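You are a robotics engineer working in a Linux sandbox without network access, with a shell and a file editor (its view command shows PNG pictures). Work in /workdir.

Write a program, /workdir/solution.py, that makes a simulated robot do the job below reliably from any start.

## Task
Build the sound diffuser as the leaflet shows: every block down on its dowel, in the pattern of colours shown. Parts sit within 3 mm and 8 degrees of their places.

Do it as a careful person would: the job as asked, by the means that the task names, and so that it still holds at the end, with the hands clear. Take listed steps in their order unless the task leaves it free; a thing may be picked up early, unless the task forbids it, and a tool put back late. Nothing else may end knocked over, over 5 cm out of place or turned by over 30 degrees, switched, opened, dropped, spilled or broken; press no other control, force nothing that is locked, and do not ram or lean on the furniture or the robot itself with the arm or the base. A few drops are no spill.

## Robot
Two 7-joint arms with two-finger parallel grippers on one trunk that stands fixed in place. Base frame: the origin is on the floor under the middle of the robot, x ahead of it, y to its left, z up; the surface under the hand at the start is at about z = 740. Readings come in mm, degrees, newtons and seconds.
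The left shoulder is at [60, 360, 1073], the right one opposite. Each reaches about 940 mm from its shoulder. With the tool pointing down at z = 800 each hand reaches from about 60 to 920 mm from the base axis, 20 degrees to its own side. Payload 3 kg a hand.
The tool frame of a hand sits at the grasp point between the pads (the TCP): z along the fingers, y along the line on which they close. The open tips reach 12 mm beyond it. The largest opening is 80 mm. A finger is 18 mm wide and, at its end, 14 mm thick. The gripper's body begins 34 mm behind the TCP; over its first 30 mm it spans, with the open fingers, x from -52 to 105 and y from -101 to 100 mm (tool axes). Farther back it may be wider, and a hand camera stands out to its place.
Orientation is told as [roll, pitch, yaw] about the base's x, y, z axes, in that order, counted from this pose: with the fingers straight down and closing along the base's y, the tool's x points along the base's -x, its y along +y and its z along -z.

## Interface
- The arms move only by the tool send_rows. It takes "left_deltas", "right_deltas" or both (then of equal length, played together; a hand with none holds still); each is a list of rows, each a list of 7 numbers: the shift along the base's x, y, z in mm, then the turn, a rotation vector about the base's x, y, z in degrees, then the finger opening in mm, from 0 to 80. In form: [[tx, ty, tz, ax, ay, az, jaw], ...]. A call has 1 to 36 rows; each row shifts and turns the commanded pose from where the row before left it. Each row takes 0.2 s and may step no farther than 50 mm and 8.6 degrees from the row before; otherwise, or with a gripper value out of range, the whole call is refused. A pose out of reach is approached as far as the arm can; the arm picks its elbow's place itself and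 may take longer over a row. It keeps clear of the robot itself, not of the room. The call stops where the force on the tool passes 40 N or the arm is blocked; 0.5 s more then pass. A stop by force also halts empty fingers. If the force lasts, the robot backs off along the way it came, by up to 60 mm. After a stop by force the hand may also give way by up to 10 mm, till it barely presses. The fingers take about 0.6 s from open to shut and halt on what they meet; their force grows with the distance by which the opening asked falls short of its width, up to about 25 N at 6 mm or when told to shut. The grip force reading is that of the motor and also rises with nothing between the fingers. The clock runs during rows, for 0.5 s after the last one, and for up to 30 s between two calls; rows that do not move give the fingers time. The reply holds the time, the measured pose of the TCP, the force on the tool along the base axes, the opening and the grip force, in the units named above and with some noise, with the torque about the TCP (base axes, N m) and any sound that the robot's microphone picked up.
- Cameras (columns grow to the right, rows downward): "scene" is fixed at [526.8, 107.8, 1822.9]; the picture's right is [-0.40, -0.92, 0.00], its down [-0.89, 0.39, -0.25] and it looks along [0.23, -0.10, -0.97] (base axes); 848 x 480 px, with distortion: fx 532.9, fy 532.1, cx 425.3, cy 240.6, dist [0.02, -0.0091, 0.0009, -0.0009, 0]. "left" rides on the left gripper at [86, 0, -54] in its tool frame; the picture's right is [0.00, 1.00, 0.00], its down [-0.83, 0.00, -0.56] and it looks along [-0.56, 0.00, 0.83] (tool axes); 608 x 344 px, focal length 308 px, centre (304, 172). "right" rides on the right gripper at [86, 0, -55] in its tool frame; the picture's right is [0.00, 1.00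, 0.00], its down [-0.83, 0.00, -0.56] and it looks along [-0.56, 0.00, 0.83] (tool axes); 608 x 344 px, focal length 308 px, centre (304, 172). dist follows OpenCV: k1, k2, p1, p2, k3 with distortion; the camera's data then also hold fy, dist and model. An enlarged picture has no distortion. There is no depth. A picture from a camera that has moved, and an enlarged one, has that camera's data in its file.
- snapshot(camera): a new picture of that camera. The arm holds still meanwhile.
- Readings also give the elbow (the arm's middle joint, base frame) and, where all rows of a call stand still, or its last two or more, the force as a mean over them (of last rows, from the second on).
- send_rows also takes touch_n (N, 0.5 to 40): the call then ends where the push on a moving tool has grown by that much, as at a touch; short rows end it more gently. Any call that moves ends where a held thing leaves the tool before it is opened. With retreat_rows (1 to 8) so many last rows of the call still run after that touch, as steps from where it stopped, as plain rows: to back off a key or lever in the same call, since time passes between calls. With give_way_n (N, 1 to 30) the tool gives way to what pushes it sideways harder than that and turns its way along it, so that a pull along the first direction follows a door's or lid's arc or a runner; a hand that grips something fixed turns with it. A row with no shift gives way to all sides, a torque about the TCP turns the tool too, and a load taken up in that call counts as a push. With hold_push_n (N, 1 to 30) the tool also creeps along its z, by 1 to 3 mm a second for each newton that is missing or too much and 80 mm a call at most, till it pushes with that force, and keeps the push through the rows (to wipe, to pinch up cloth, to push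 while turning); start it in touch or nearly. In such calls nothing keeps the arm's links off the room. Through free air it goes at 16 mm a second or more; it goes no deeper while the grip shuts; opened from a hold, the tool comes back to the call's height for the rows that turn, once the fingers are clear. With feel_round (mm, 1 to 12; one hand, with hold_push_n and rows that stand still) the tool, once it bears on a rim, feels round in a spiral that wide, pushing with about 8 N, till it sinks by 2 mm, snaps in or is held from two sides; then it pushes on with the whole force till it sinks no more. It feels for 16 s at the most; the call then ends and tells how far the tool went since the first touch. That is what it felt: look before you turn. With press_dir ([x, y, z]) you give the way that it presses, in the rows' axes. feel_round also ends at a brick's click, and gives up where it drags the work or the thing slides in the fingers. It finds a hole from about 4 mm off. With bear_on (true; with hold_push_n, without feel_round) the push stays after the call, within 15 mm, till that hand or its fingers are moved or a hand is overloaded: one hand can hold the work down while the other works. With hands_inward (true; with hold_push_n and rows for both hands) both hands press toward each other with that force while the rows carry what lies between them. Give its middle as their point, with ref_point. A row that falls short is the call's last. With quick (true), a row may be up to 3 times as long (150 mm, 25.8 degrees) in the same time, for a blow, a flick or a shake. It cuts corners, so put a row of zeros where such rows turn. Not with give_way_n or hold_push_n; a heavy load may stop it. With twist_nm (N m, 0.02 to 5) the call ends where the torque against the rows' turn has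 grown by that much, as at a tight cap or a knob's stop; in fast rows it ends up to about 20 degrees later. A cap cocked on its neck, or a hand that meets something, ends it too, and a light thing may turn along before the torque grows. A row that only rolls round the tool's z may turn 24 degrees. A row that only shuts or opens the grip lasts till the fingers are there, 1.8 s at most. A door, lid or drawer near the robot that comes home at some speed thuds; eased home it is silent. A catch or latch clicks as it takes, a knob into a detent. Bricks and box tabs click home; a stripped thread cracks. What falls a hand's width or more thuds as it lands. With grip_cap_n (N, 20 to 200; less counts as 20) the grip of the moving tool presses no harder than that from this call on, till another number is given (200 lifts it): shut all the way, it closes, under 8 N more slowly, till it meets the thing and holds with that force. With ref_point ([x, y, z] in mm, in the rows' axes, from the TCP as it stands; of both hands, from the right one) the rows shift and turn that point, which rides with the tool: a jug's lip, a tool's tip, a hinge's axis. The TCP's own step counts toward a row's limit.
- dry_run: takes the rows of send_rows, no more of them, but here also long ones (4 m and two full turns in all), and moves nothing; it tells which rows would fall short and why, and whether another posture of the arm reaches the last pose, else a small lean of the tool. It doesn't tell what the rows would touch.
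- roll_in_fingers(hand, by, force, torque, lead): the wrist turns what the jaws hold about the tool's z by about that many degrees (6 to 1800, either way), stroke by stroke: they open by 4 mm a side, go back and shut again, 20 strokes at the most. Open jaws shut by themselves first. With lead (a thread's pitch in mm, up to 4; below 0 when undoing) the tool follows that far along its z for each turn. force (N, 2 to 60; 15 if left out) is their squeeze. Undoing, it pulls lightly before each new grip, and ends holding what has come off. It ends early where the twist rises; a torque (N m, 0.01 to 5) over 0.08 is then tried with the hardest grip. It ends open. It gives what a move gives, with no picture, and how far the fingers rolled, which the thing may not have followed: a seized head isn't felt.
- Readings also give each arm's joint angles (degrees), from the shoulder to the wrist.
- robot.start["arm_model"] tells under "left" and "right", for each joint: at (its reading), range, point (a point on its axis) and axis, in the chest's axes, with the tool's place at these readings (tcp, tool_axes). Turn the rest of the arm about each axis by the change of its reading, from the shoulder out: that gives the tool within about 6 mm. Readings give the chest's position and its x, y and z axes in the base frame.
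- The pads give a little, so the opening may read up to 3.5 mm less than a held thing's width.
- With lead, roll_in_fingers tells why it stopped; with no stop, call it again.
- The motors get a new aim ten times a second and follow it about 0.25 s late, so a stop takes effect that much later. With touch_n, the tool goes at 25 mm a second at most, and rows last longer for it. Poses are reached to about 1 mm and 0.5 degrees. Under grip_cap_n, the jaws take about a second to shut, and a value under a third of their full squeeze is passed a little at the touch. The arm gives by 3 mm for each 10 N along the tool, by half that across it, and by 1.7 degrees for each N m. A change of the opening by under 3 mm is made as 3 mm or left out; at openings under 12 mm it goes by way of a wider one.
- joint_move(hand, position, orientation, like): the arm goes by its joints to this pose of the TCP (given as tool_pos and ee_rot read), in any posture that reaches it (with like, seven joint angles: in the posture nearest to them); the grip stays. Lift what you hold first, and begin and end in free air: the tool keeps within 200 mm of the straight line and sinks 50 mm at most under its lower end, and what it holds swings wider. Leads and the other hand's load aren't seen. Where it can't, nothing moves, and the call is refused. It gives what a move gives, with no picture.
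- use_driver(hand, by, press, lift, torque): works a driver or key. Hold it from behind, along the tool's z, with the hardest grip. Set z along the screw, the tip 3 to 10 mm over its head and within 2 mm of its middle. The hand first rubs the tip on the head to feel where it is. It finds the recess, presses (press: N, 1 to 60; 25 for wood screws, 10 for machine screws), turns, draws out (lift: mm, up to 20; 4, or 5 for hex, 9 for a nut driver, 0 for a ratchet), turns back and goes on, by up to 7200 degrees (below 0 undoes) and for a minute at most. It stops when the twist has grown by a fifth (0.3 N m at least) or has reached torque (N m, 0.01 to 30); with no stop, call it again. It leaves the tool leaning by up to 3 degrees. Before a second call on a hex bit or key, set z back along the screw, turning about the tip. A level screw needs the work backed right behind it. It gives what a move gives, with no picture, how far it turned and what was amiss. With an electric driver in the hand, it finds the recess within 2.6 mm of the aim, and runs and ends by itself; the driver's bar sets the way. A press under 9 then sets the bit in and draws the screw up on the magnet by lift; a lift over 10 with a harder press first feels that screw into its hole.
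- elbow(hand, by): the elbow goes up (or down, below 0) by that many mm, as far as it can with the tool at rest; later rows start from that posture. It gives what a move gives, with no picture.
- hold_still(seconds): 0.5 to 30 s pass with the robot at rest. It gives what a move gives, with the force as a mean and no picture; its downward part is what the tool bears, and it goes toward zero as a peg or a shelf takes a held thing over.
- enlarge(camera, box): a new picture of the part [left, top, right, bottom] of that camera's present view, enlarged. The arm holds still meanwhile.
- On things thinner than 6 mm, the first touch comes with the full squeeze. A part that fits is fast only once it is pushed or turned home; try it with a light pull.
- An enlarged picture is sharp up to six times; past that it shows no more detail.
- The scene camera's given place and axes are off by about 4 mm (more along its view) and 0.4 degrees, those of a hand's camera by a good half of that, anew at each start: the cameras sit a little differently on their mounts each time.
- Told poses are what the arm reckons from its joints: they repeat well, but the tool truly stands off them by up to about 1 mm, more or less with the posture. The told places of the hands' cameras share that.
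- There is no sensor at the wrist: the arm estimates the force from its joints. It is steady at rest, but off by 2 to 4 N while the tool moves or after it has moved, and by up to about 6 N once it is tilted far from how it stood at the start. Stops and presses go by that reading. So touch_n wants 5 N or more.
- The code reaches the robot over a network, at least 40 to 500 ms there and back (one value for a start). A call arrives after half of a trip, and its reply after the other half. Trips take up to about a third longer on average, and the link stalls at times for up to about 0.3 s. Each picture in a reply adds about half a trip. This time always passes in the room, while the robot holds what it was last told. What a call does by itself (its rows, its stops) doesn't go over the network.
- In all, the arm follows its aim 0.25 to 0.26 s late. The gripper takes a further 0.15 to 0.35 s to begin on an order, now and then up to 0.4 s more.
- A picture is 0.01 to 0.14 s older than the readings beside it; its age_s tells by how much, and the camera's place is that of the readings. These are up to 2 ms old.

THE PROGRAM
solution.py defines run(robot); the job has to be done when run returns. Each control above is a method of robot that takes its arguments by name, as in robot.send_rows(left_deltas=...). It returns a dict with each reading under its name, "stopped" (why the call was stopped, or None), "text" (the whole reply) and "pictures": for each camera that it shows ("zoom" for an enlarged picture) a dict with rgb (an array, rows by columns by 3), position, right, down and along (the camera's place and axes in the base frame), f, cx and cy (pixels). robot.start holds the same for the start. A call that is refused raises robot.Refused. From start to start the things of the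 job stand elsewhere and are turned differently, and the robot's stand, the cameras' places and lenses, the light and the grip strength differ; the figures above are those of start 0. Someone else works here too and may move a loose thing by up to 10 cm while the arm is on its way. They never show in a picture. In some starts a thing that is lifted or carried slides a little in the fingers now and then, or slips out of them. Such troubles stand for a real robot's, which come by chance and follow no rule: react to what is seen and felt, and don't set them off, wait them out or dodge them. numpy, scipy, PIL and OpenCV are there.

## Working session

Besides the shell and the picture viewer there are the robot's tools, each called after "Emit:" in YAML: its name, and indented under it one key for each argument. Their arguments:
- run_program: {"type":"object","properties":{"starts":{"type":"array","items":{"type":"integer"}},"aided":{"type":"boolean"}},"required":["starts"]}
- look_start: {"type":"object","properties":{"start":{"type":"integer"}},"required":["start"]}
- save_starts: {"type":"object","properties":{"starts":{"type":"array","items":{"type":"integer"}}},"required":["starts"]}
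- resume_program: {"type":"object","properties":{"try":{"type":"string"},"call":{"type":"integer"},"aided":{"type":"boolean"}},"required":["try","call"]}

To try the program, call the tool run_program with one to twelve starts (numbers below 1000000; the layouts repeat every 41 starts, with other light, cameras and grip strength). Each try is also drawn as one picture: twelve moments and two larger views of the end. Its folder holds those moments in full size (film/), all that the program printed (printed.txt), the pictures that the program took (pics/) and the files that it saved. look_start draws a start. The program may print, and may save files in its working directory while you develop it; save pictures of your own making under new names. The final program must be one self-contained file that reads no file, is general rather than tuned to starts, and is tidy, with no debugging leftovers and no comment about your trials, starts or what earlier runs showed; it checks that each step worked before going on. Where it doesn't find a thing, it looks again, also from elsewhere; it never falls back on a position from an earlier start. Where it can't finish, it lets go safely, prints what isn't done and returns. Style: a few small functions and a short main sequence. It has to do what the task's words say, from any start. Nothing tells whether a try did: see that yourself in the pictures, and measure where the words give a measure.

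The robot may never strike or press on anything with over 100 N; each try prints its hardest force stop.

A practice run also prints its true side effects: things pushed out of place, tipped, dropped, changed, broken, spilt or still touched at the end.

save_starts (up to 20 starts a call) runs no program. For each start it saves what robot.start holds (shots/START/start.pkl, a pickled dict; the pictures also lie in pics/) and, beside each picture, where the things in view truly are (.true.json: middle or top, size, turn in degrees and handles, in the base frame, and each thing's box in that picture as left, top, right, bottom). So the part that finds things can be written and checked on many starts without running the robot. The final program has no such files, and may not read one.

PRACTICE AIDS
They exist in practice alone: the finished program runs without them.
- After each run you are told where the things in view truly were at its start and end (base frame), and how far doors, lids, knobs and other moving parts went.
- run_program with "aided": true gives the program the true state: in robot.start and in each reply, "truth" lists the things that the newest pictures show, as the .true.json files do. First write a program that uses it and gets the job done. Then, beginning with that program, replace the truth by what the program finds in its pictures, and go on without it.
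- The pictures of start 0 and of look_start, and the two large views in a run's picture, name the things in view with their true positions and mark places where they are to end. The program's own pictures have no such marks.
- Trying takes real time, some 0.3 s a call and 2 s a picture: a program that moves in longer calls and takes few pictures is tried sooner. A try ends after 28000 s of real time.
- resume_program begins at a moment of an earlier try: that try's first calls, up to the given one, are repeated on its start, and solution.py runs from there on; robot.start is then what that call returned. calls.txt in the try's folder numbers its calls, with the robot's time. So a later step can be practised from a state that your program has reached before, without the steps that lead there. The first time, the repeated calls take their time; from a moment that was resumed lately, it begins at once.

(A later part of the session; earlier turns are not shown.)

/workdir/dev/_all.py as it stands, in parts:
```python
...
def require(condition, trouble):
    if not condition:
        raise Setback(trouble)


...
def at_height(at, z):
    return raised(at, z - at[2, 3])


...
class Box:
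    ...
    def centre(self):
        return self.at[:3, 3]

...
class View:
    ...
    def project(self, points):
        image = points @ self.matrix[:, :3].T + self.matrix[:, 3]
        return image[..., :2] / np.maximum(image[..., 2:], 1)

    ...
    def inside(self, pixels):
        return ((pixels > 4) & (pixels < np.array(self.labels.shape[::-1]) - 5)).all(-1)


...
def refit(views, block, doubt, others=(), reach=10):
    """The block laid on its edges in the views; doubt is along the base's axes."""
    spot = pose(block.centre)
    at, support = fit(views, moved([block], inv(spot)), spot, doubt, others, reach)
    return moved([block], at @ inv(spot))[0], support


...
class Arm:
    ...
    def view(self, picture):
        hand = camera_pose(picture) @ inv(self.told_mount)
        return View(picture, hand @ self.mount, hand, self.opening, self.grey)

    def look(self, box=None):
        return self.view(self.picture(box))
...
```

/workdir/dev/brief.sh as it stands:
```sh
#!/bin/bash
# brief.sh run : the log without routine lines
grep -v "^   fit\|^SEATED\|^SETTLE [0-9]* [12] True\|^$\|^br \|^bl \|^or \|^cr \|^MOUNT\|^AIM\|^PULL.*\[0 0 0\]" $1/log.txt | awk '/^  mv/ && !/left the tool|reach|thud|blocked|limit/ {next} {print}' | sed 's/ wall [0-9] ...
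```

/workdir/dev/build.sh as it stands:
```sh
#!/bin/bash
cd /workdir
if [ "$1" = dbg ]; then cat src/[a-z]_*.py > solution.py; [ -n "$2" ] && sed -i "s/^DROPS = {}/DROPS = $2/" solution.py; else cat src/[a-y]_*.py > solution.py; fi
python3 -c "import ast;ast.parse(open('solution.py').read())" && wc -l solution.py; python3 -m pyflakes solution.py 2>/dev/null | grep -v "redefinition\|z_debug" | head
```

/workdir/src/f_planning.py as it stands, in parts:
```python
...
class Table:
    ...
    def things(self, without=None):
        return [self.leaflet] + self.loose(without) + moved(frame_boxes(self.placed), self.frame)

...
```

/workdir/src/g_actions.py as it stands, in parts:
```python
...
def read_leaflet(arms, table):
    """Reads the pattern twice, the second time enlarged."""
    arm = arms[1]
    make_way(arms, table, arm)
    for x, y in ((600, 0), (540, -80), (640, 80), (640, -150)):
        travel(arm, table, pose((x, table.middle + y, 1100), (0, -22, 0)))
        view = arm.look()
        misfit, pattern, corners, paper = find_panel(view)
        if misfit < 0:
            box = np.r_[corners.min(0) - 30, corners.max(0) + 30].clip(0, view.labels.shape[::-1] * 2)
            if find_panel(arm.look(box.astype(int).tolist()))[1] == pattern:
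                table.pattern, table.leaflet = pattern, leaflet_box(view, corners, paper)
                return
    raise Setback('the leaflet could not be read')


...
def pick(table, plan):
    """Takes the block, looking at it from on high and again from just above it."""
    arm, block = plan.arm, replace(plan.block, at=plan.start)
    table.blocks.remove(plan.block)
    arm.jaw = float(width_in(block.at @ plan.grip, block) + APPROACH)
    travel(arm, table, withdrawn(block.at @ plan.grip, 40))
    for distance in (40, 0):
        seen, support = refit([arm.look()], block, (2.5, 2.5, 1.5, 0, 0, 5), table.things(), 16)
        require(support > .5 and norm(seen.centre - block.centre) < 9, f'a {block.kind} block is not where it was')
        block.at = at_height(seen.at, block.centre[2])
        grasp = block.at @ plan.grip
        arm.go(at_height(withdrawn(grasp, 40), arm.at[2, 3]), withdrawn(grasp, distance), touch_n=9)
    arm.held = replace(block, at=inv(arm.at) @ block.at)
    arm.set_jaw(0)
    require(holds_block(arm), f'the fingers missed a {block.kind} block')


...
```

View /workdir/runs/024_start12/film.png

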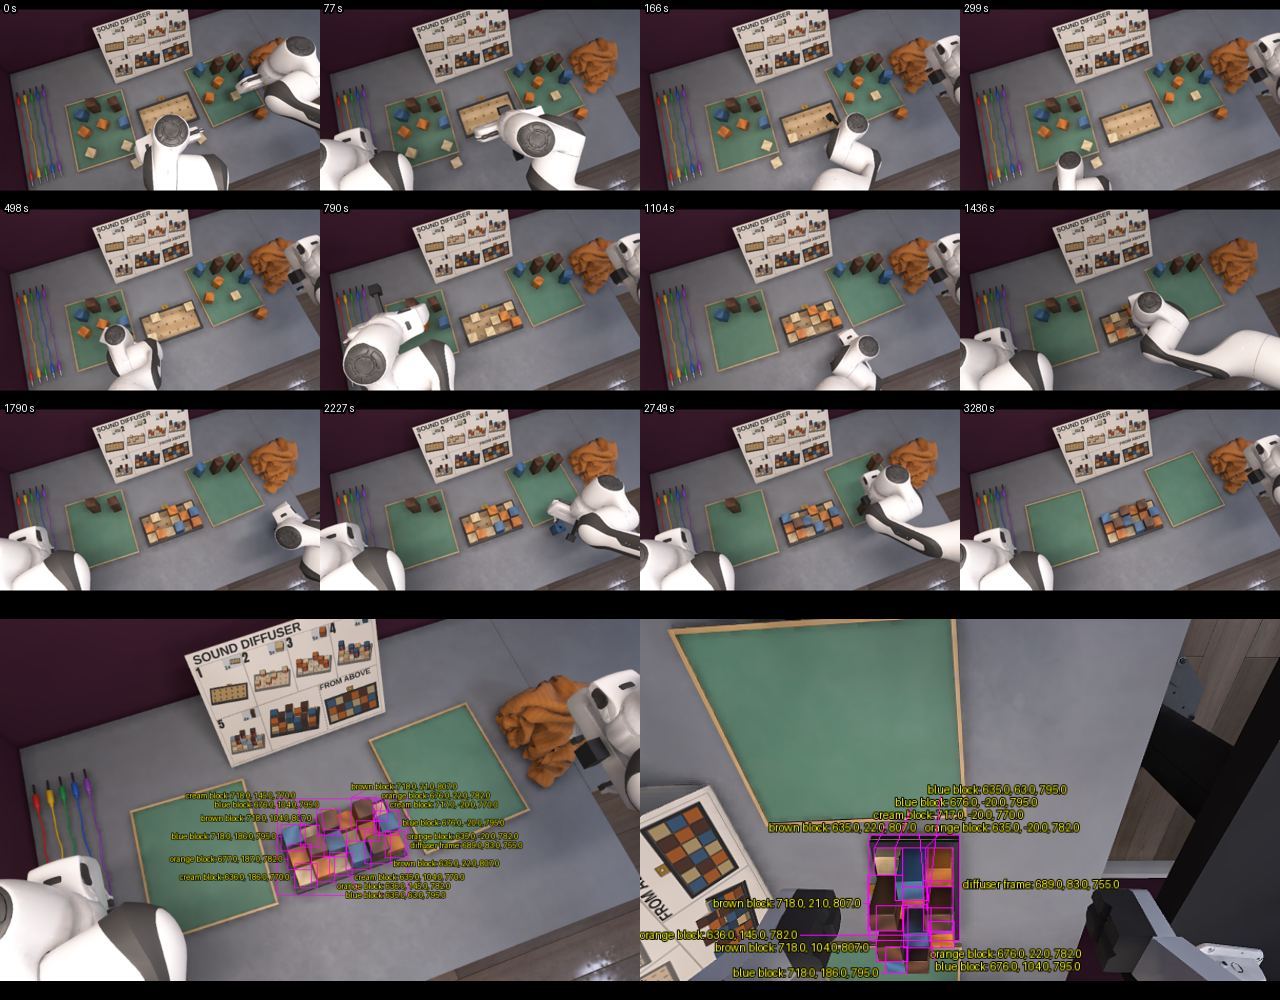

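```bash
cd /workdir; grep -n "fit 71[2-6]\|fit 74[7-9]\|fit 78[2-4]\|fit 85[3-9]" runs/024_start12/log.txt; cat dev/t_fitpic.py; cd dev; python3 t_fitpic.py ../runs/024_start12 714:blue 784:blue
```

```text
366:   fit 714 blue [0. 0. 0. 0. 0. 0.] 0.00
375:   fit 749 blue [0. 0. 0. 0. 0. 0.] 0.00
384:   fit 784 blue [0. 0. 0. 0. 0. 0.] 0.00
402:   fit 854 blue [ 1.46 -0.72 -2.43  0.    0.    0.13] 0.75
404:   fit 856 blue [-0.28  0.13 -1.82  0.    0.    0.16] 0.85
exec(open('/workdir/dev/env.py').read())
run=sys.argv[1]; ims=[]
for a in sys.argv[2:]:
    n,kind=a.split(':'); v,parts,at,doubt,others,reach=load_fit(run,int(n),kind)
    r,s=fit([v],parts,at,doubt,others,reach); p0,_=visible_outline(v,moved(parts,at),others); p,_=visible_outline(v,moved(parts,r),others)
    print(n,kind,len(p),six(inv(at)@r),s)
    im=draw(v,p0,(0,0,255),k=1.5); ims.append(draw(v,p,(0,255,0),k=1.5,im=im))
if len(ims)%2: ims.append(ims[0]*0)
cv2.imwrite('view/a.png',np.vstack([np.hstack(ims[i:i+2]) for i in range(0,len(ims),2)]))
714 blue 0 [0. 0. 0. 0. 0. 0.] 0.0
784 blue 0 [0. 0. 0. 0. 0. 0.] 0.0
```

View /workdir/view/a.png

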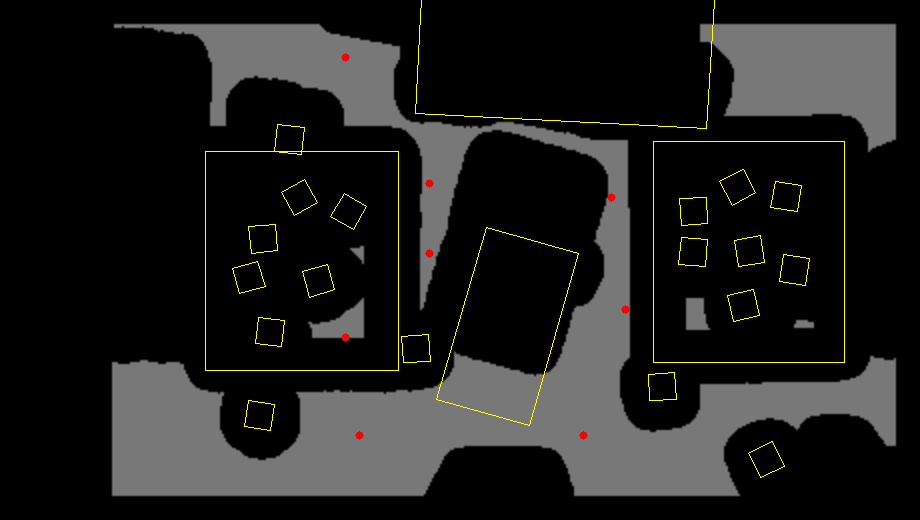

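```bash
cd /workdir; dev/brief.sh runs/024_start22 150 | grep -v "^ELBOW\|^PLAN.*lean 0>0" | head -70; echo; dev/brief.sh runs/024_start11 150 | grep -v "^ELBOW\|^PLAN.*lean 0>0\|^FRAME\|^SURVEY" | head -90
```

```text
FRAME [721.94 78.51 -8.6 ] 0.79
FRAME [721.99 78.51 -8.6 ] 0.97
FRAME [722.02 78.51 -8.6 ] 0.98
SURVEY 26 18 0
PULL [722.02 78.51 740 0 0 -8.6 ] [-135 -24 0] []
 mv 59 l t184 [531.5 104.6 908.8 -0.1 0 -98.3] err [ 0.3 0.4 -0.5] F [0.9, 0.8, 0.3] w 0.0 ['heard: thud']
## 60 Setback: a cream block slipped out.
FRAME [586.13 55.75 -8.43] 0.93
STRAY 95 cream [594 129 752.] 6 cr 0.16 [600 98]; None 14s
STRAY 95 cream [1008 336 752.] 8 cr 0.38 [985 298]; None 10s
STRAY 113 cream [522 102 752.] 7 cr 0.46 [504 82]; ([504  82  782  91  61  -74.]), 'lean 90', 'hole 0.53 -0.06') 11s
SURVEY 113 17 1
PLAN 113 right cream [504 82 782.] -> None [ 480 -333 760.] lean 90>90 grip [ 17.39 -9 165 ] 15>16 score -37.0
STRAY 133 cream [ 480 -333 760.] 4 cr 0.95 [ 481 -331]; ([ 481  -331  759  83  89  38.]), 'lean 90', 'hole 0.00 -0.04') 7s
PLAN 133 right cream [ 481 -331 759.] -> None [ 480 -123 760.] lean 90>90 grip [-6 9 0.] 1>0 score -32.2
STRAY 157 cream [ 480 -123 760.] 6 cr 0.76 [ 479 -123]; ([ 479  -123  760  50  -89  -130.]), 'lean 90', 'hole 0.10 0.00') 15s
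PLAN 157 right cream [ 479 -123 760.] -> None [480 360 755.] lean 90>0 grip [-12 9 0.] 60>30 score -1.9
STRAY 181 cream [480 360 755.] 5 cr 0.80 [480 361]; ([480  361  755  1  -1  0.]), 'lean 1', 'hole 0.00 -0.35') 8s
 mv 219 l t635 [606.1 51.3 909.1 0.3 0.2 -98.6] err [-0.7 -0.7 0.4] F [-0.1, 0.0, -0.2] w 0.0 ['heard: thud']
## 220 Setback: a cream block slipped out.
FRAME [586.21 55.84 -8.41] 0.89
STRAY 253 cream [639 -42 770.] 6 cr 0.72 [641 -43]; ([641  -43  759  -17  -90  -84.]), 'lean 90', 'hole 0.10 0.00') 8s
SURVEY 253 15 3
PLAN 253 right cream [641 -43 759.] -> None [ 480 -333 760.] lean 90>90 grip [-18 -9 0.] 0>0 score -32.1
STRAY 273 cream [ 480 -333 760.] 4 cr 0.85 [ 479 -333]; ([ 479  -333  759  -1  -89  -134.]), 'lean 89', 'hole 0.00 -0.07') 6s
PLAN 273 right cream [ 479 -333 759.] -> None [459 339 755.] lean 89>0 grip [-12 9 0.] 59>30 score -0.6
STRAY 296 cream [459 339 755.] 5 cr 0.78 [460 340]; ([460  340  754  1  -0  0.]), 'lean 1', 'hole 0.00 -0.47') 7s
## 300 Setback: a cream block is not where it was.
FRAME [586.13 55.64 -8.43] 0.90
STRAY 334 cream [540 336 752.] 6 cr 0.66 [541 335]; ([541  335  755  1  -2  -15.]), 'lean 2', 'hole 0.00 -0.47') 9s
SURVEY 334 15 3
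## 388 Setback: a orange block slipped out.
FRAME [585.99 55.59 -8.23] 0.87
STRAY 425 orange [477 66 788.] 7 or 0.87 [484 69]; ([484  69  782  0  -0  -8.]), 'lean 0', 'hole 0.00 -1.16') 8s
SURVEY 425 11 7
SETTLE 483 16 False 28.2
 mv 513 l t1368 [488.8 109.8 956.5 0.3 0 -98.4] err [-0.3 0.1 0.4] F [0.0, 0.5, -0.4] w 0.0 ['heard: thud']
## 514 Setback: a blue block slipped out.
FRAME [585.89 55.71 -8.35] 0.86
STRAY 550 blue [459 201 752.] 7 bl 0.95 [457 205]; ([457  205  759  31  -89  -60.]), 'lean 90', 'hole 0.10 -0.10') 7s
SURVEY 550 8 10
PLAN 550 right blue [457 205 759.] -> None [ 543 -207 780.] lean 90>0 grip [-6 31 0.] 42>48 score 5.8
STRAY 576 blue [ 543 -207 780.] 6 bl 0.94 [ 544 -207]; ([ 544  -207  780  0  -0  90.]), 'lean 0', 'hole 0.00 -0.77') 5s
 mv 615 r t1615 [564.6 58.5 956.2 -0.2 0.2 81.4] err [-0.9 0.8 -0 ] F [0.6, 1.6, -0.8] w 0.0 ['heard: thud']
## 616 Setback: a blue block slipped out.
FRAME [585.93 55.96 -8.32] 0.82
STRAY 651 blue [558 57 815.] 7 bl 0.68 [566 57]; ([566  57  794  0  0  -5.]), 'lean 0', 'hole 0.00 -0.76') 6s
SURVEY 651 5 13
 mv 708 l t1832 [653.1 86.3 980.8 0.4 12 -98.1] err [ 0.5 0.5 -0.2] F [0.7, -0.2, -0.2] w 0.0 ['heard: thud']
## 709 Setback: a brown block slipped out.
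FRAME [585.69 55.6 -8.31] 0.77
STRAY 744 brown [657 102 824.] 6 br 0.59 [654 87]; ([654  87  807  -0  -0  -7.]), 'lean 1', 'hole 0.00 -0.78') 8s
SURVEY 744 1 17
FRAME [586.2 55.44 -8.25] 0.84
## 775 cpu 451 j -53..88 -11..69 -48..55 51..160 -40..35 9..120 -190..88

PULL [ 688.71 -123.68 740 0 0 0.86] [-120 60 0] []
## 30 Setback: the frame is not where it was.
PULL [ 751.72 -115.6 740 0 0 0.13] [-180 60 0] []
 mv 86 r t249 [ 591.9 -313.8 872.6 0.4 0.1 31 ] err [ 0.5 -257.5 -39.2] F [-1.3, -0.7, -4.2] w 17.0 the held thing left the tool; the comma 
## 86 Setback: the right arm the held thing left the tool; the commanded pose is now the measured one.
STRAY 120 cream [ 585 -312 752.] 6 cr 0.67 [ 587 -307]; ([ 587  -307  764  0  3  31.]), 'lean 3', 'hole 0.00 -0.75') 9s
 mv 158 l t432 [677.3 -4.9 908.8 -0.3 0 -90.9] err [0.8 0.4 0.4] F [-0.5, -0.4, -0.7] w 0.0 ['heard: thud']
## 159 Setback: a cream block slipped out.
STRAY 192 cream [684 -6 779.] 5 cr 0.48 [678 -19]; ([678  -19  778  9  11  -2.]), 'lean 14', 'hole 0.00 -0.74') 9s
PLAN 192 right cream [678 -19 778.] -> None [ 459 -438 755.] lean 14>0 grip [ 0 14 0.] 11>12 score 15.2
STRAY 217 cream [ 459 -438 755.] 6 cr 0.77 [ 460 -437]; ([ 460  -437  755  0  -1  -0.]), 'lean 1', 'hole 0.00 -0.91') 11s
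SETTLE 229 5 True -0.3
 mv 277 r t718 [469.8 -53.1 930.8 -0 -0.1 89.5] err [-0.6 0.4 0.1] F [1.7, -0.5, -0.8] w 0.0 ['heard: thud']
## 278 Setback: a orange block slipped out.
STRAY 314 orange [468 -51 770.] 7 or 0.93 [472 -54]; ([472  -54  781  -0  -0  1.]), 'lean 0', 'hole 0.00 -0.86') 8s
 mv 334 l t853 [690.3 311.5 941 0.2 35.8 73 ] err [ 94.6 320.3 -1.2] F [-0.2, -1.2, -1.4] w 0.0 the held thing left the tool; the comman 
## 334 Setback: the left arm the held thing left the tool; the commanded pose is now the measured one.
STRAY 372 orange [693 318 797.] 7 or 0.81 [692 315]; ([692  315  774  -0  -0  -16.]), 'lean 0', 'hole 0.00 -0.62') 10s
 mv 395 r t1003 [ 605 -333.2 955.4 0 -0.3 89.8] err [-0.7 -0.7 0.1] F [0.7, -1.2, -1.7] w 29.6 the held thing left the tool; the comm ['heard: thud']
## 395 Setback: the right arm the held thing left the tool; the commanded pose is now the measured one.
STRAY 430 blue [ 612 -276 752.] 6 bl 0.91 [ 616 -254]; ([ 616  -254  768  101  4  161.]), 'lean 101', 'hole 0.30 0.00') 11s
PLAN 430 right blue [ 616 -254 768.] -> None [ 606 -354 768.] lean 101>90 grip [-6 31 0.] 12>0 score -21.4
STRAY 456 blue [ 606 -354 768.] 7 bl 0.81 [ 607 -353]; ([ 607  -353  768  85  -88  140.]), 'lean 90', 'hole -0.04 -0.15') 19s
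PLAN 456 right blue [ 607 -353 768.] -> None [ 417 -333 780.] lean 90>0 grip [-6 31 0.] 36>54 score 8.2
STRAY 479 blue [ 417 -333 780.] 5 bl 0.82 [ 418 -333]; ([ 418  -333  780  1  -0  -0.]), 'lean 1', 'hole 0.00 -0.42') 10s
 mv 526 l t1339 [594.6 -9.9 937.1 0.1 0 -90.6] err [ 0.4 -0.2 0.1] F [-0.1, -0.6, 1.0] w 0.0 ['heard: thud']
## 527 Setback: a orange block slipped out.
STRAY 564 orange [585 57 752.] 7 or 0.76 [578 63]; ([578  63  763  16  -83  91.]), 'lean 84', 'hole 0.00 -0.14') 12s
PLAN 564 right orange [578 63 763.] -> None [ 606 -333 768.] lean 84>90 grip [0 0 0.] 7>0 score -22.7
STRAY 588 orange [ 606 -333 768.] 6 or 0.82 [ 607 -332]; ([ 607  -332  768  -90  -0  45.]), 'lean 90', 'hole 0.15 -0.08') 7s
PLAN 588 left orange [ 607 -332 768.] -> None [795 -39 768.] lean 90>0 grip [12 18.5 0 ] 36>54 score -2.6
 mv 596 l t1521 [ 595.9 -317.4 874.7 0.2 -36.6 -44.7] err [-199.2 -290.3 -66.8] F [0.3, -0.6, -0.8] w 0.0 the held thing left the tool; the comman 
## 596 Setback: the left arm the held thing left the tool; the commanded pose is now the measured one.
STRAY 629 orange [ 594 -321 752.] 6 or 0.81 [ 594 -319]; ([ 594  -319  767  94  -89  -136.]), 'lean 90', 'hole 0.19 -0.11') 6s
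PLAN 629 left orange [ 594 -319 767.] -> None [795 -39 768.] lean 90>0 grip [12 18.5 0 ] 36>54 score -1.1
STRAY 650 orange [795 -39 767.5] 3 or 0.92 [794 -40]; ([794  -40  767  -0  -1  -0.]), 'lean 1', 'hole 0.00 -0.37') 5s
## 691 Setback: a blue block slipped out.
STRAY 731 blue [513 -60 833.] 7 bl 0.83 [531 -53]; ([531  -53  806  -38  -20  72.]), 'lean 42', 'hole 0.00 -0.53') 9s
PLAN 731 left blue [531 -53 806.] -> None [648 150 788.] lean 42>0 grip [18 36 0.] 20>42 score 5.2
STRAY 755 blue [648 150 788.] 6 bl 0.94 [648 152]; ([648  152  787  -0  -0  -0.]), 'lean 0', 'hole 0.00 -0.57') 11s
 mv 810 r t2044 [635.8 -97.5 980.8 -0.3 0.1 -1.2] err [ 0.9 -0.4 0.2] F [0.7, 0.8, -4.5] w 0.0 ['heard: thud']
## 811 Setback: a brown block slipped out.
STRAY 844 brown [747 39 752.] 5 br 0.78 [753 3]; ([ 753  3  759  -90  0  -168.]), 'lean 90', 'hole 0.38 -0.06') 9s
PLAN 844 left brown [753 3 759.] -> None [606 255 768.] lean 90>90 grip [ -6 -43.5 0 ] 0>0 score -22.2
STRAY 869 brown [606 255 768.] 6 br 0.81 [607 254]; ([ 607  254  769  -92  -1  -136.]), 'lean 92', 'hole 0.33 0.00') 14s
PLAN 869 left brown [607 254 769.] -> None [501 276 792.] lean 92>0 grip [-6 43.5 0 ] 44>48 score 7.8
 mv 876 l t2234 [637.4 222.3 873.7 -2 43.7 -48 ] err [ 130.3 -53.5 -111.1] F [-1.3, -0.7, 0.3] w 0.0 the held thing left the tool; the comman 
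## 876 Setback: the left arm the held thing left the tool; the commanded pose is now the measured one.
STRAY 910 brown [630 237 752.] 6 br 0.81 [608 255]; ([608  255  767  97  89  51.]), 'lean 90', 'hole 0.00 -0.06') 9s
PLAN 910 left brown [608 255 767.] -> None [417 339 792.] lean 90>0 grip [-6 43.5 0 ] 42>48 score 11.6
STRAY 930 brown [417 339 792.5] 4 br 0.76 [417 339]; ([417  339  791  -0  -0  -1.]), 'lean 0', 'hole 0.00 -0.43') 7s
## 1014 cpu 611 j -103..66 -17..79 -60..120 40..168 -43..50 2..120 -188..90
```

```bash
cd /workdir; awk '/^PLAN 47[0-9]/,/^PLAN 50[0-9]/' runs/024_start22/log.txt | cut -c1-190 | head -60; grep -c "SETTLE.*False" runs/02[2-4]*/log.txt
```

```text
PLAN 471 right orange [ 743. -209.  776.] -> (2, 1) [519.  24. 782.] lean 0>0 grip [ 6.  24.5  0. ] 12>12 score 1.8 wall 289
   fit 473 orange [-0.38  0.26 -0.61  0.    0.   -0.09] 0.98
  mv 474 r t1283 [ 737.  -210.2  839.6    0.1   11.9 -168.4] err [ 0.3 -0.3 -0.4] F [2.7, 1.3, 0.4] w 49.8  
   fit 475 orange [ 0.57 -0.54  0.01  0.    0.    0.29] 0.95
  mv 476 r t1286 [ 737.5 -209.9  800.2   -0.3   12.1 -168.5] err [0.2 0.6 0.2] F [2.0, 0.7, 0.9] w 49.8  
   fit 479 orange [-0.03 -0.66 -0.45 -0.49 -0.14 -0.3 ] 0.99
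   fit 479 floor [-1.26 -1.43  0.67  0.1  -0.05  0.08] 0.89
   fit 479 floor [-1.26 -1.43  0.67  0.1  -0.05  0.08] 0.90
  mv 480 r t1301 [524.7  20.4 869.6   0.4  12.1  -8.4] err [ 0.3  0.1 -0.3] F [0.9, 1.6, -0.2] w 39.5  
   fit 482 orange [-0.06  0.01  0.09 -0.04  0.01 -0.17] 1.00
   fit 482 floor [ 0.01  0.38  0.48  0.36 -0.06  0.09] 0.86
   fit 482 floor [ 0.01  0.38  0.48  0.36 -0.06  0.09] 0.86
  mv 483 r t1304 [524.7  20.4 869.6   0.4  12.1  -8.4] err [0.2 0.1 0.1] F [0.9, 1.6, -0.2] w 39.5  
  mv 484 r t1308 [524.6  22.4 835.3   0.8  12.7  -7.8] err [ 1.   1.  30.8] F [3.7, -0.4, -1.3] w 39.5 stopped in row 19 (right hand): the force on the tool changed by as mu 
  mv 486 r t1312 [524.   22.6 835.3   0.9  12.1  -7.8] err [-0.9 -0.1 30.8] F [1.5, 0.0, 0.0] w 39.6 stopped in row 8 (right hand): the force on the tool changed by as muc 
  mv 488 r t1316 [522.5  20.3 833.7   0.6  12.2  -8.4] err [ 0.2  0.2 29.2] F [0.7, 1.5, 1.8] w 39.5 stopped in row 10 (right hand): the force on the tool changed by as mu 
  mv 490 r t1319 [525.3  20.  831.1   0.6  12.2  -7.9] err [ 0.4 -0.1 26.6] F [0.8, 0.5, 0.6] w 39.5 stopped in row 8 (right hand): the force on the tool changed by as muc 
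  mv 492 r t1322 [523.   22.8 831.1   0.6  12.2  -7.9] err [ 0.7  0.1 26.6] F [0.8, 0.7, 1.4] w 39.5 stopped in row 7 (right hand): the force on the tool changed by as muc 
  mv 494 r t1325 [525.   21.7 829.5   0.6  12.1  -7.9] err [ 1.4  0.3 25. ] F [1.3, 1.7, -0.2] w 39.6 stopped in row 8 (right hand): the force on the tool changed by as muc 
  mv 496 r t1329 [526.   23.1 828.8   0.7  12.2  -8. ] err [ 0.4 -0.3 24.3] F [0.6, 2.0, -1.6] w 39.6 stopped in row 8 (right hand): the force on the tool changed by as muc 
  mv 498 r t1332 [522.9  19.4 829.5   0.7  12.1  -8. ] err [ 1.2 -0.1 25. ] F [1.4, 2.7, 0.3] w 39.6 stopped in row 8 (right hand): the force on the tool changed by as muc 
SETTLE 483 16 False 28.2
   fit 501 orange [-6.4   0.26 -3.66 -0.13  2.97  0.26] 0.37
   fit 501 orange [ 1.25  0.08  2.13 -0.31 18.73  0.05] 0.97
   fit 501 floor [ 0.09 -0.24  1.02  0.05 -0.   -0.  ] 0.85
   fit 501 floor [ 0.09 -0.24  1.02  0.05 -0.01 -0.  ] 0.85
  mv 502 r t1337 [523.8  20.3 868.6   0.7  -6.4  -8.3] err [ 0.2 -0.2  0.8] F [0.1, 1.0, -0.6] w 39.6  
  mv 503 r t1344 [523.9  22.  805.3   0.7  -6.7  -8.3] err [1.1 0.4 2.5] F [0.4, -0.6, 2.2] w 39.6 stopped in row 30 (right hand): the force on the tool changed by as mu 
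SETTLE 502 1 True -0.5
PLAN 505 left blue [784. 315. 788.] -> (0, 0) [489. 110. 795.] lean 0>0 grip [ 0. 31.  0.] 0>0 score 14.1 wall 289
runs/022_start14/log.txt:0
runs/022_start15/log.txt:0
runs/022_start16/log.txt:2
runs/022_start17/log.txt:0
runs/022_start18/log.txt:0
runs/022_start19/log.txt:0
runs/022_start20/log.txt:0
runs/022_start21/log.txt:0
runs/023_start11/log.txt:0
runs/023_start12/log.txt:0
runs/023_start13/log.txt:0
runs/023_start16/log.txt:0
runs/023_start22/log.txt:0
runs/023_start23/log.txt:0
runs/024_start11/log.txt:0
runs/024_start12/log.txt:0
runs/024_start22/log.txt:1
runs/024_start23/log.txt:0
```

```bash
cd /workdir; python3 - <<'E'
p='src/g_actions.py'; s=open(p).read()
old='''        seen, support = refit([arm.look()], block, (2.5, 2.5, 1.5, 0, 0, 5), table.things(), 16)
        require(support > .5 and norm(seen.centre - block.centre) < 9, f'a {block.kind} block is not where it was')
        block.at = at_height(seen.at, block.centre[2])
'''
new='''        view = arm.look()
        if distance == 0 or view.inside(view.project(block.centre)):
            seen, support = refit([view], block, (2.5, 2.5, 1.5, 0, 0, 5), table.things(), 16)
            require(support > .5 and norm(seen.centre - block.centre) < 9, f'a {block.kind} block has moved')
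            block.at = at_height(seen.at, block.centre[2])
'''
assert old in s; open(p,'w').write(s.replace(old,new))
E
dev/build.sh dbg; cp -r src src_bak_2345
```

```text
1538 solution.py
```

Emit:
run_program:
  starts: [24,25,26,27,28,29,30,31]

```text
start 24: the program ran to its end; ended at 1173 s after 496 calls; force stops 0; side effects: none; picture: runs/025_start24/film.png
truly, at the start (base frame, mm): diffuser frame middle [773.0, 62.0, 755.0], turned -128.0 degrees; cream block middle [641.0, 434.0, 763.0], turned -67.0 degrees; orange block middle [567.0, -334.0, 767.0], turned 98.0 degrees; cream block middle [658.0, 294.0, 763.0], turned -97.0 degrees; blue block middle [838.0, 458.0, 788.0], turned -60.0 degrees; brown block middle [871.0, 369.0, 800.0], turned -87.0 degrees; orange block middle [760.0, -164.0, 775.0], turned -78.0 degrees; orange block middle [720.0, 358.0, 775.0], turned -96.0 degrees; brown block middle [870.0, -291.0, 800.0], turned 120.0 degrees; blue block middle [842.0, -186.0, 788.0], turned -89.0 degrees; cream block middle [569.0, -76.0, 755.0], turned 94.0 degrees; orange block middle [751.0, 465.0, 775.0], turned -97.0 degrees; blue block middle [749.0, -330.0, 788.0], turned -139.0 degrees; blue block middle [780.0, 377.0, 788.0], turned -1.0 degrees; cream block middle [629.0, 356.0, 763.0], turned -150.0 degrees; brown block middle [848.0, -354.0, 800.0], turned -85.0 degrees
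truly, at the end (base frame, mm): diffuser frame middle [690.0, 61.0, 755.0], turned -126.0 degrees; cream block middle [750.0, 94.0, 770.0], turned -127.0 degrees; orange block middle [742.0, 152.0, 782.0], turned 144.0 degrees; cream block middle [669.0, 52.0, 770.0], turned -36.0 degrees; blue block middle [775.0, 127.0, 795.0], turned -36.0 degrees; brown block middle [726.0, 61.0, 807.0], turned -126.0 degrees; orange block middle [586.0, 10.0, 782.0], turned -36.0 degrees; orange block middle [702.0, 27.0, 782.0], turned -126.0 degrees; brown block middle [611.0, 43.0, 807.0], turned 144.0 degrees; blue block middle [620.0, -15.0, 795.0], turned 54.0 degrees; cream block middle [709.0, 176.0, 770.0], turned 143.0 degrees; orange block middle [684.0, 143.0, 782.0], turned 144.0 degrees; blue block middle [636.0, 76.0, 795.0], turned -126.0 degrees; blue block middle [693.0, 85.0, 795.0], turned -36.0 degrees; cream block middle [660.0, 109.0, 770.0], turned -126.0 degrees; brown block middle [678.0, -6.0, 807.0], turned -127.0 degrees
31 Setback: the frame is not where it was.
139 Setback: the right arm stopped in row 16 (right hand): the held thing left the tool; the commanded pose is now
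287 Setback: the right arm stopped in row 5 (right hand): the held thing left the tool; the commanded pose is now 
331 Setback: the right arm stopped in row 7 (right hand): the held thing left the tool; the commanded pose is now 
496 wall 285 cpu 202 j -28..68 -4..64 -25..39 52..138 -40..35 20..119 -180..100

start 25: the program ran to its end; ended at 1718 s after 587 calls; force stops 0; side effects: none; picture: runs/025_start25/film.png
truly, at the start (base frame, mm): diffuser frame middle [716.0, -35.0, 755.0], turned -97.0 degrees; cream block middle [597.0, 392.0, 763.0], turned 20.0 degrees; orange block middle [467.0, -420.0, 767.0], turned 16.0 degrees; cream block middle [518.0, 354.0, 755.0], turned -167.0 degrees; blue block middle [808.0, 369.0, 788.0], turned -81.0 degrees; brown block middle [831.0, 290.0, 800.0], turned -74.0 degrees; orange block middle [742.0, -304.0, 775.0], turned 62.0 degrees; orange block middle [725.0, 289.0, 775.0], turned 95.0 degrees; brown block middle [821.0, -370.0, 800.0], turned -91.0 degrees; blue block middle [840.0, -280.0, 788.0], turned -55.0 degrees; cream block middle [653.0, -260.0, 763.0], turned -152.0 degrees; orange block middle [710.0, 369.0, 775.0], turned -98.0 degrees; blue block middle [735.0, -473.0, 788.0], turned -169.0 degrees; blue block middle [720.0, 220.0, 788.0], turned 146.0 degrees; cream block middle [597.0, 179.0, 763.0], turned -80.0 degrees; brown block middle [818.0, -454.0, 800.0], turned -89.0 degrees
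truly, at the end (base frame, mm): diffuser frame middle [641.0, -22.0, 755.0], turned -97.0 degrees; cream block middle [601.0, 87.0, 770.0], turned -6.0 degrees; orange block middle [576.0, -118.0, 782.0], turned 83.0 degrees; cream block middle [591.0, 5.0, 770.0], turned 83.0 degrees; blue block middle [683.0, 76.0, 795.0], turned -7.0 degrees; brown block middle [637.0, 41.0, 807.0], turned -97.0 degrees; orange block middle [622.0, -82.0, 782.0], turned 173.0 degrees; orange block middle [642.0, 81.0, 782.0], turned 83.0 degrees; brown block middle [673.0, -5.0, 807.0], turned 173.0 degrees; blue block middle [617.0, -123.0, 795.0], turned -7.0 degrees; cream block middle [627.0, -41.0, 770.0], turned 174.0 degrees; orange block middle [596.0, 45.0, 782.0], turned 174.0 degrees; blue block middle [632.0, -1.0, 795.0], turned -97.0 degrees; blue block middle [586.0, -36.0, 795.0], turned 83.0 degrees; cream block middle [678.0, 35.0, 770.0], turned 173.0 degrees; brown block middle [663.0, -87.0, 807.0], turned -7.0 degrees
54 Setback: a cream block has moved.
148 Setback: the left arm stopped in row 4 (left hand): the held thing left the tool; the commanded pose is now th
389 Setback: the right arm stopped in row 5 (right hand): the held thing left the tool; the commanded pose is now 
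443 Setback: the right arm stopped in row 4 (right hand): the held thing left the tool; the commanded pose is now 
587 wall 229 cpu 312 j -27..60 -17..67 -28..51 54..166 -49..23 11..119 -178..92

start 26: the program ran to its end; ended at 976 s after 364 calls; force stops 0; side effects: none; picture: runs/025_start26/film.png
truly, at the start (base frame, mm): diffuser frame middle [766.0, -7.0, 755.0], turned 174.0 degrees; cream block middle [555.0, 138.0, 755.0], turned -89.0 degrees; orange block middle [542.0, -465.0, 767.0], turned 73.0 degrees; cream block middle [496.0, 250.0, 755.0], turned -45.0 degrees; blue block middle [858.0, 369.0, 788.0], turned -81.0 degrees; brown block middle [874.0, 302.0, 800.0], turned -160.0 degrees; orange block middle [797.0, -313.0, 775.0], turned -176.0 degrees; orange block middle [886.0, 206.0, 775.0], turned 57.0 degrees; brown block middle [857.0, -386.0, 800.0], turned -151.0 degrees; blue block middle [860.0, -308.0, 788.0], turned -138.0 degrees; cream block middle [683.0, -179.0, 755.0], turned 79.0 degrees; orange block middle [783.0, 333.0, 775.0], turned 43.0 degrees; blue block middle [756.0, -429.0, 788.0], turned -44.0 degrees; blue block middle [739.0, 217.0, 788.0], turned -173.0 degrees; cream block middle [564.0, 313.0, 755.0], turned 13.0 degrees; brown block middle [872.0, -447.0, 800.0], turned -84.0 degrees
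truly, at the end (base frame, mm): diffuser frame middle [616.0, -7.0, 755.0], turned 174.0 degrees; cream block middle [725.0, 35.0, 770.0], turned 174.0 degrees; orange block middle [593.0, -34.0, 782.0], turned 84.0 degrees; cream block middle [597.0, 8.0, 770.0], turned -96.0 degrees; blue block middle [638.0, 3.0, 795.0], turned 174.0 degrees; brown block middle [561.0, 53.0, 807.0], turned 84.0 degrees; orange block middle [720.0, -6.0, 782.0], turned -96.0 degrees; orange block middle [683.0, 39.0, 782.0], turned -96.0 degrees; brown block middle [552.0, -29.0, 807.0], turned 174.0 degrees; blue block middle [516.0, 16.0, 795.0], turned 174.0 degrees; cream block middle [511.0, -24.0, 770.0], turned 84.0 degrees; orange block middle [520.0, 58.0, 782.0], turned -96.0 degrees; blue block middle [716.0, -47.0, 795.0], turned -6.0 degrees; blue block middle [602.0, 48.0, 795.0], turned 174.0 degrees; cream block middle [643.0, 44.0, 770.0], turned -97.0 degrees; brown block middle [679.0, -2.0, 807.0], turned -96.0 degrees
364 wall 222 cpu 128 j -51..35 -15..71 -8..50 53..152 -39..16 13..117 -168..67

start 27: the program ran to its end; ended at 783 s after 335 calls; force stops 0; side effects: none; picture: runs/025_start27/film.png
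truly, at the start (base frame, mm): diffuser frame middle [668.0, 54.0, 755.0], turned -80.0 degrees; cream block middle [540.0, 445.0, 763.0], turned -7.0 degrees; orange block middle [388.0, -265.0, 767.0], turned -49.0 degrees; cream block middle [555.0, 349.0, 763.0], turned 50.0 degrees; blue block middle [758.0, 469.0, 788.0], turned -81.0 degrees; brown block middle [769.0, 393.0, 800.0], turned 46.0 degrees; orange block middle [641.0, -162.0, 775.0], turned 109.0 degrees; orange block middle [660.0, 385.0, 775.0], turned -83.0 degrees; brown block middle [763.0, -258.0, 800.0], turned -87.0 degrees; blue block middle [735.0, -189.0, 788.0], turned 64.0 degrees; cream block middle [459.0, -110.0, 755.0], turned -4.0 degrees; orange block middle [660.0, 469.0, 775.0], turned -98.0 degrees; blue block middle [636.0, -323.0, 788.0], turned -100.0 degrees; blue block middle [660.0, 301.0, 788.0], turned -92.0 degrees; cream block middle [417.0, 249.0, 755.0], turned -36.0 degrees; brown block middle [757.0, -323.0, 800.0], turned 152.0 degrees
truly, at the end (base frame, mm): diffuser frame middle [668.0, 55.0, 755.0], turned -80.0 degrees; cream block middle [687.0, 120.0, 770.0], turned -81.0 degrees; orange block middle [701.0, 40.0, 782.0], turned -80.0 degrees; cream block middle [613.0, 66.0, 770.0], turned 10.0 degrees; blue block middle [653.0, 73.0, 795.0], turned -81.0 degrees; brown block middle [646.0, 114.0, 807.0], turned 9.0 degrees; orange block middle [667.0, -8.0, 782.0], turned -170.0 degrees; orange block middle [639.0, 154.0, 782.0], turned -171.0 degrees; brown block middle [708.0, -1.0, 807.0], turned -80.0 degrees; blue block middle [674.0, -49.0, 795.0], turned -171.0 degrees; cream block middle [599.0, 147.0, 770.0], turned -81.0 degrees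; orange block middle [605.0, 107.0, 782.0], turned -171.0 degrees; blue block middle [620.0, 26.0, 795.0], turned 10.0 degrees; blue block middle [680.0, 161.0, 795.0], turned -80.0 degrees; cream block middle [715.0, -42.0, 770.0], turned -80.0 degrees; brown block middle [627.0, -15.0, 807.0], turned -170.0 degrees
335 wall 231 cpu 102 j -42..44 -17..60 -5..43 68..166 -36..12 6..117 -168..66

start 28: the program ran to its end; ended at 1433 s after 577 calls; force stops 0; side effects: none; picture: runs/025_start28/film.png
truly, at the start (base frame, mm): diffuser frame middle [735.0, 78.0, 755.0], turned 26.0 degrees; cream block middle [649.0, 426.0, 763.0], turned -154.0 degrees; orange block middle [653.0, -376.0, 775.0], turned 64.0 degrees; cream block middle [651.0, 335.0, 763.0], turned -136.0 degrees; blue block middle [860.0, 441.0, 788.0], turned -1.0 degrees; brown block middle [888.0, 381.0, 800.0], turned 17.0 degrees; orange block middle [739.0, -172.0, 775.0], turned 39.0 degrees; orange block middle [747.0, 365.0, 775.0], turned 74.0 degrees; brown block middle [884.0, -255.0, 800.0], turned 68.0 degrees; blue block middle [862.0, -191.0, 788.0], turned -92.0 degrees; cream block middle [570.0, -166.0, 755.0], turned 78.0 degrees; orange block middle [762.0, 463.0, 775.0], turned -98.0 degrees; blue block middle [737.0, -372.0, 788.0], turned -54.0 degrees; blue block middle [763.0, 295.0, 788.0], turned -92.0 degrees; cream block middle [511.0, 384.0, 755.0], turned 42.0 degrees; brown block middle [857.0, -359.0, 800.0], turned -89.0 degrees
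truly, at the end (base frame, mm): diffuser frame middle [600.0, 18.0, 755.0], turned 26.0 degrees; cream block middle [531.0, -75.0, 770.0], turned -154.0 degrees; orange block middle [512.0, -38.0, 782.0], turned 26.0 degrees; cream block middle [624.0, 16.0, 770.0], turned -64.0 degrees; blue block middle [698.0, 52.0, 795.0], turned -155.0 degrees; brown block middle [569.0, 35.0, 807.0], turned 116.0 degrees; orange block middle [568.0, -57.0, 782.0], turned 26.0 degrees; orange block middle [716.0, 15.0, 782.0], turned 115.0 degrees; brown block middle [550.0, -20.0, 807.0], turned -154.0 degrees; blue block middle [587.0, -2.0, 795.0], turned 26.0 degrees; cream block middle [680.0, 89.0, 770.0], turned 25.0 degrees; orange block middle [606.0, 53.0, 782.0], turned -154.0 degrees; blue block middle [642.0, -21.0, 795.0], turned 26.0 degrees; blue block middle [495.0, 0.0, 795.0], turned -154.0 degrees; cream block middle [532.0, 18.0, 770.0], turned 26.0 degrees; brown block middle [679.0, -3.0, 807.0], turned -65.0 degrees
45 Setback: the left arm stopped in row 14 (left hand): the held thing left the tool; the commanded pose is now t
250 Setback: the right arm stopped in row 12 (right hand): the held thing left the tool; the commanded pose is now
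396 Setback: the right arm stopped in row 5 (right hand): the held thing left the tool; the commanded pose is now 
577 wall 267 cpu 257 j -54..55 -6..66 -33..58 52..156 -44..28 14..120 -189..100

start 29: the program ran to its end; ended at 1061 s after 448 calls; force stops 0; side effects: none; picture: runs/025_start29/film.png
truly, at the start (base frame, mm): diffuser frame middle [659.0, 29.0, 755.0], turned 156.0 degrees; cream block middle [553.0, 454.0, 763.0], turned 129.0 degrees; orange block middle [530.0, -245.0, 775.0], turned -9.0 degrees; cream block middle [445.0, 291.0, 755.0], turned 73.0 degrees; blue block middle [790.0, 446.0, 788.0], turned -172.0 degrees; brown block middle [730.0, 401.0, 800.0], turned 177.0 degrees; orange block middle [646.0, -208.0, 775.0], turned -18.0 degrees; orange block middle [624.0, 395.0, 775.0], turned 178.0 degrees; brown block middle [793.0, -225.0, 800.0], turned -91.0 degrees; blue block middle [740.0, -157.0, 788.0], turned 19.0 degrees; cream block middle [562.0, -181.0, 763.0], turned -85.0 degrees; orange block middle [632.0, 475.0, 775.0], turned -160.0 degrees; blue block middle [674.0, -371.0, 788.0], turned -38.0 degrees; blue block middle [636.0, 314.0, 788.0], turned -128.0 degrees; cream block middle [562.0, 385.0, 763.0], turned -97.0 degrees; brown block middle [772.0, -331.0, 800.0], turned -114.0 degrees
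truly, at the end (base frame, mm): diffuser frame middle [613.0, 17.0, 755.0], turned 156.0 degrees; cream block middle [599.0, 37.0, 770.0], turned 66.0 degrees; orange block middle [713.0, -14.0, 782.0], turned -24.0 degrees; cream block middle [658.0, -34.0, 770.0], turned 66.0 degrees; blue block middle [616.0, 74.0, 795.0], turned 66.0 degrees; brown block middle [675.0, 3.0, 807.0], turned 156.0 degrees; orange block middle [583.0, -1.0, 782.0], turned -24.0 degrees; orange block middle [562.0, 53.0, 782.0], turned 66.0 degrees; brown block middle [579.0, 91.0, 807.0], turned -24.0 degrees; blue block middle [637.0, 20.0, 795.0], turned 66.0 degrees; cream block middle [654.0, 58.0, 770.0], turned -114.0 degrees; orange block middle [541.0, 108.0, 782.0], turned 156.0 degrees; blue block middle [696.0, -51.0, 795.0], turned -24.0 degrees; blue block middle [524.0, 70.0, 795.0], turned 156.0 degrees; cream block middle [729.0, 24.0, 770.0], turned 156.0 degrees; brown block middle [620.0, -18.0, 807.0], turned -114.0 degrees
61 Setback: the left arm stopped in row 4 (left hand): the held thing left the tool; the commanded pose is now th
270 Setback: the right arm stopped in row 13 (right hand): the held thing left the tool; the commanded pose is now
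448 wall 250 cpu 192 j -60..51 -9..63 -19..57 67..149 -41..19 18..119 -180..63

start 30: the program ran to its end; ended at 936 s after 350 calls; force stops 0; side effects: none; picture: runs/025_start30/film.png
truly, at the start (base frame, mm): diffuser frame middle [800.0, 77.0, 755.0], turned 93.0 degrees; cream block middle [589.0, 516.0, 763.0], turned -176.0 degrees; orange block middle [503.0, -302.0, 767.0], turned 91.0 degrees; cream block middle [600.0, 345.0, 763.0], turned 126.0 degrees; blue block middle [776.0, 484.0, 788.0], turned -65.0 degrees; brown block middle [806.0, 412.0, 800.0], turned -93.0 degrees; orange block middle [718.0, -135.0, 775.0], turned -93.0 degrees; orange block middle [676.0, 409.0, 775.0], turned 55.0 degrees; brown block middle [844.0, -238.0, 800.0], turned -115.0 degrees; blue block middle [753.0, -251.0, 788.0], turned -39.0 degrees; cream block middle [661.0, -22.0, 755.0], turned 14.0 degrees; orange block middle [674.0, 502.0, 775.0], turned -45.0 degrees; blue block middle [682.0, -284.0, 788.0], turned -75.0 degrees; blue block middle [709.0, 327.0, 788.0], turned -92.0 degrees; cream block middle [610.0, 410.0, 763.0], turned -97.0 degrees; brown block middle [853.0, -328.0, 800.0], turned -180.0 degrees
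truly, at the end (base frame, mm): diffuser frame middle [589.0, 77.0, 755.0], turned 93.0 degrees; cream block middle [554.0, 179.0, 770.0], turned 93.0 degrees; orange block middle [606.0, -25.0, 782.0], turned 4.0 degrees; cream block middle [643.0, 59.0, 770.0], turned 3.0 degrees; blue block middle [602.0, 57.0, 795.0], turned -87.0 degrees; brown block middle [556.0, 138.0, 807.0], turned -177.0 degrees; orange block middle [645.0, 19.0, 782.0], turned -87.0 degrees; orange block middle [558.0, 96.0, 782.0], turned -87.0 degrees; brown block middle [561.0, 55.0, 807.0], turned 3.0 degrees; blue block middle [595.0, 181.0, 795.0], turned -87.0 degrees; cream block middle [600.0, 98.0, 770.0], turned 3.0 degrees; orange block middle [636.0, 183.0, 782.0], turned -87.0 degrees; blue block middle [565.0, -27.0, 795.0], turned -86.0 degrees; blue block middle [641.0, 101.0, 795.0], turned -177.0 degrees; cream block middle [563.0, 14.0, 770.0], turned -177.0 degrees; brown block middle [604.0, 16.0, 807.0], turned -87.0 degrees
350 wall 305 cpu 145 j -21..37 -6..59 -13..34 63..154 -29..16 8..117 -168..61

start 31: the program ran to its end; ended at 986 s after 394 calls; force stops 0; side effects: none; picture: runs/025_start31/film.png
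truly, at the start (base frame, mm): diffuser frame middle [719.0, 14.0, 755.0], turned -93.0 degrees; cream block middle [576.0, 453.0, 763.0], turned -70.0 degrees; orange block middle [593.0, -394.0, 775.0], turned -63.0 degrees; cream block middle [575.0, 374.0, 763.0], turned 11.0 degrees; blue block middle [788.0, 453.0, 788.0], turned 45.0 degrees; brown block middle [818.0, 368.0, 800.0], turned 23.0 degrees; orange block middle [703.0, -254.0, 775.0], turned 176.0 degrees; orange block middle [694.0, 389.0, 775.0], turned -84.0 degrees; brown block middle [805.0, -306.0, 800.0], turned -92.0 degrees; blue block middle [780.0, -242.0, 788.0], turned 22.0 degrees; cream block middle [526.0, -72.0, 755.0], turned -11.0 degrees; orange block middle [696.0, 473.0, 775.0], turned -100.0 degrees; blue block middle [681.0, -400.0, 788.0], turned 11.0 degrees; blue block middle [711.0, 326.0, 788.0], turned 130.0 degrees; cream block middle [557.0, 223.0, 755.0], turned 93.0 degrees; brown block middle [800.0, -390.0, 800.0], turned -91.0 degrees
truly, at the end (base frame, mm): diffuser frame middle [657.0, 15.0, 755.0], turned -94.0 degrees; cream block middle [605.0, 39.0, 770.0], turned 176.0 degrees; orange block middle [597.0, -84.0, 782.0], turned -4.0 degrees; cream block middle [691.0, 74.0, 770.0], turned -94.0 degrees; blue block middle [694.0, 115.0, 795.0], turned 88.0 degrees; brown block middle [688.0, 34.0, 807.0], turned 86.0 degrees; orange block middle [641.0, -46.0, 782.0], turned -94.0 degrees; orange block middle [652.0, 119.0, 782.0], turned -94.0 degrees; brown block middle [682.0, -49.0, 807.0], turned -94.0 degrees; blue block middle [647.0, 36.0, 795.0], turned -4.0 degrees; cream block middle [612.0, 121.0, 770.0], turned -94.0 degrees; orange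 block middle [608.0, 80.0, 782.0], turned 176.0 degrees; blue block middle [603.0, -2.0, 795.0], turned 86.0 degrees; blue block middle [638.0, -87.0, 795.0], turned 86.0 degrees; cream block middle [679.0, -90.0, 770.0], turned 87.0 degrees; brown block middle [600.0, -43.0, 807.0], turned -4.0 degrees
73 Setback: a cream block has moved.
394 wall 258 cpu 151 j -36..43 -3..66 -16..42 61..141 -40..15 20..118 -180..86
```

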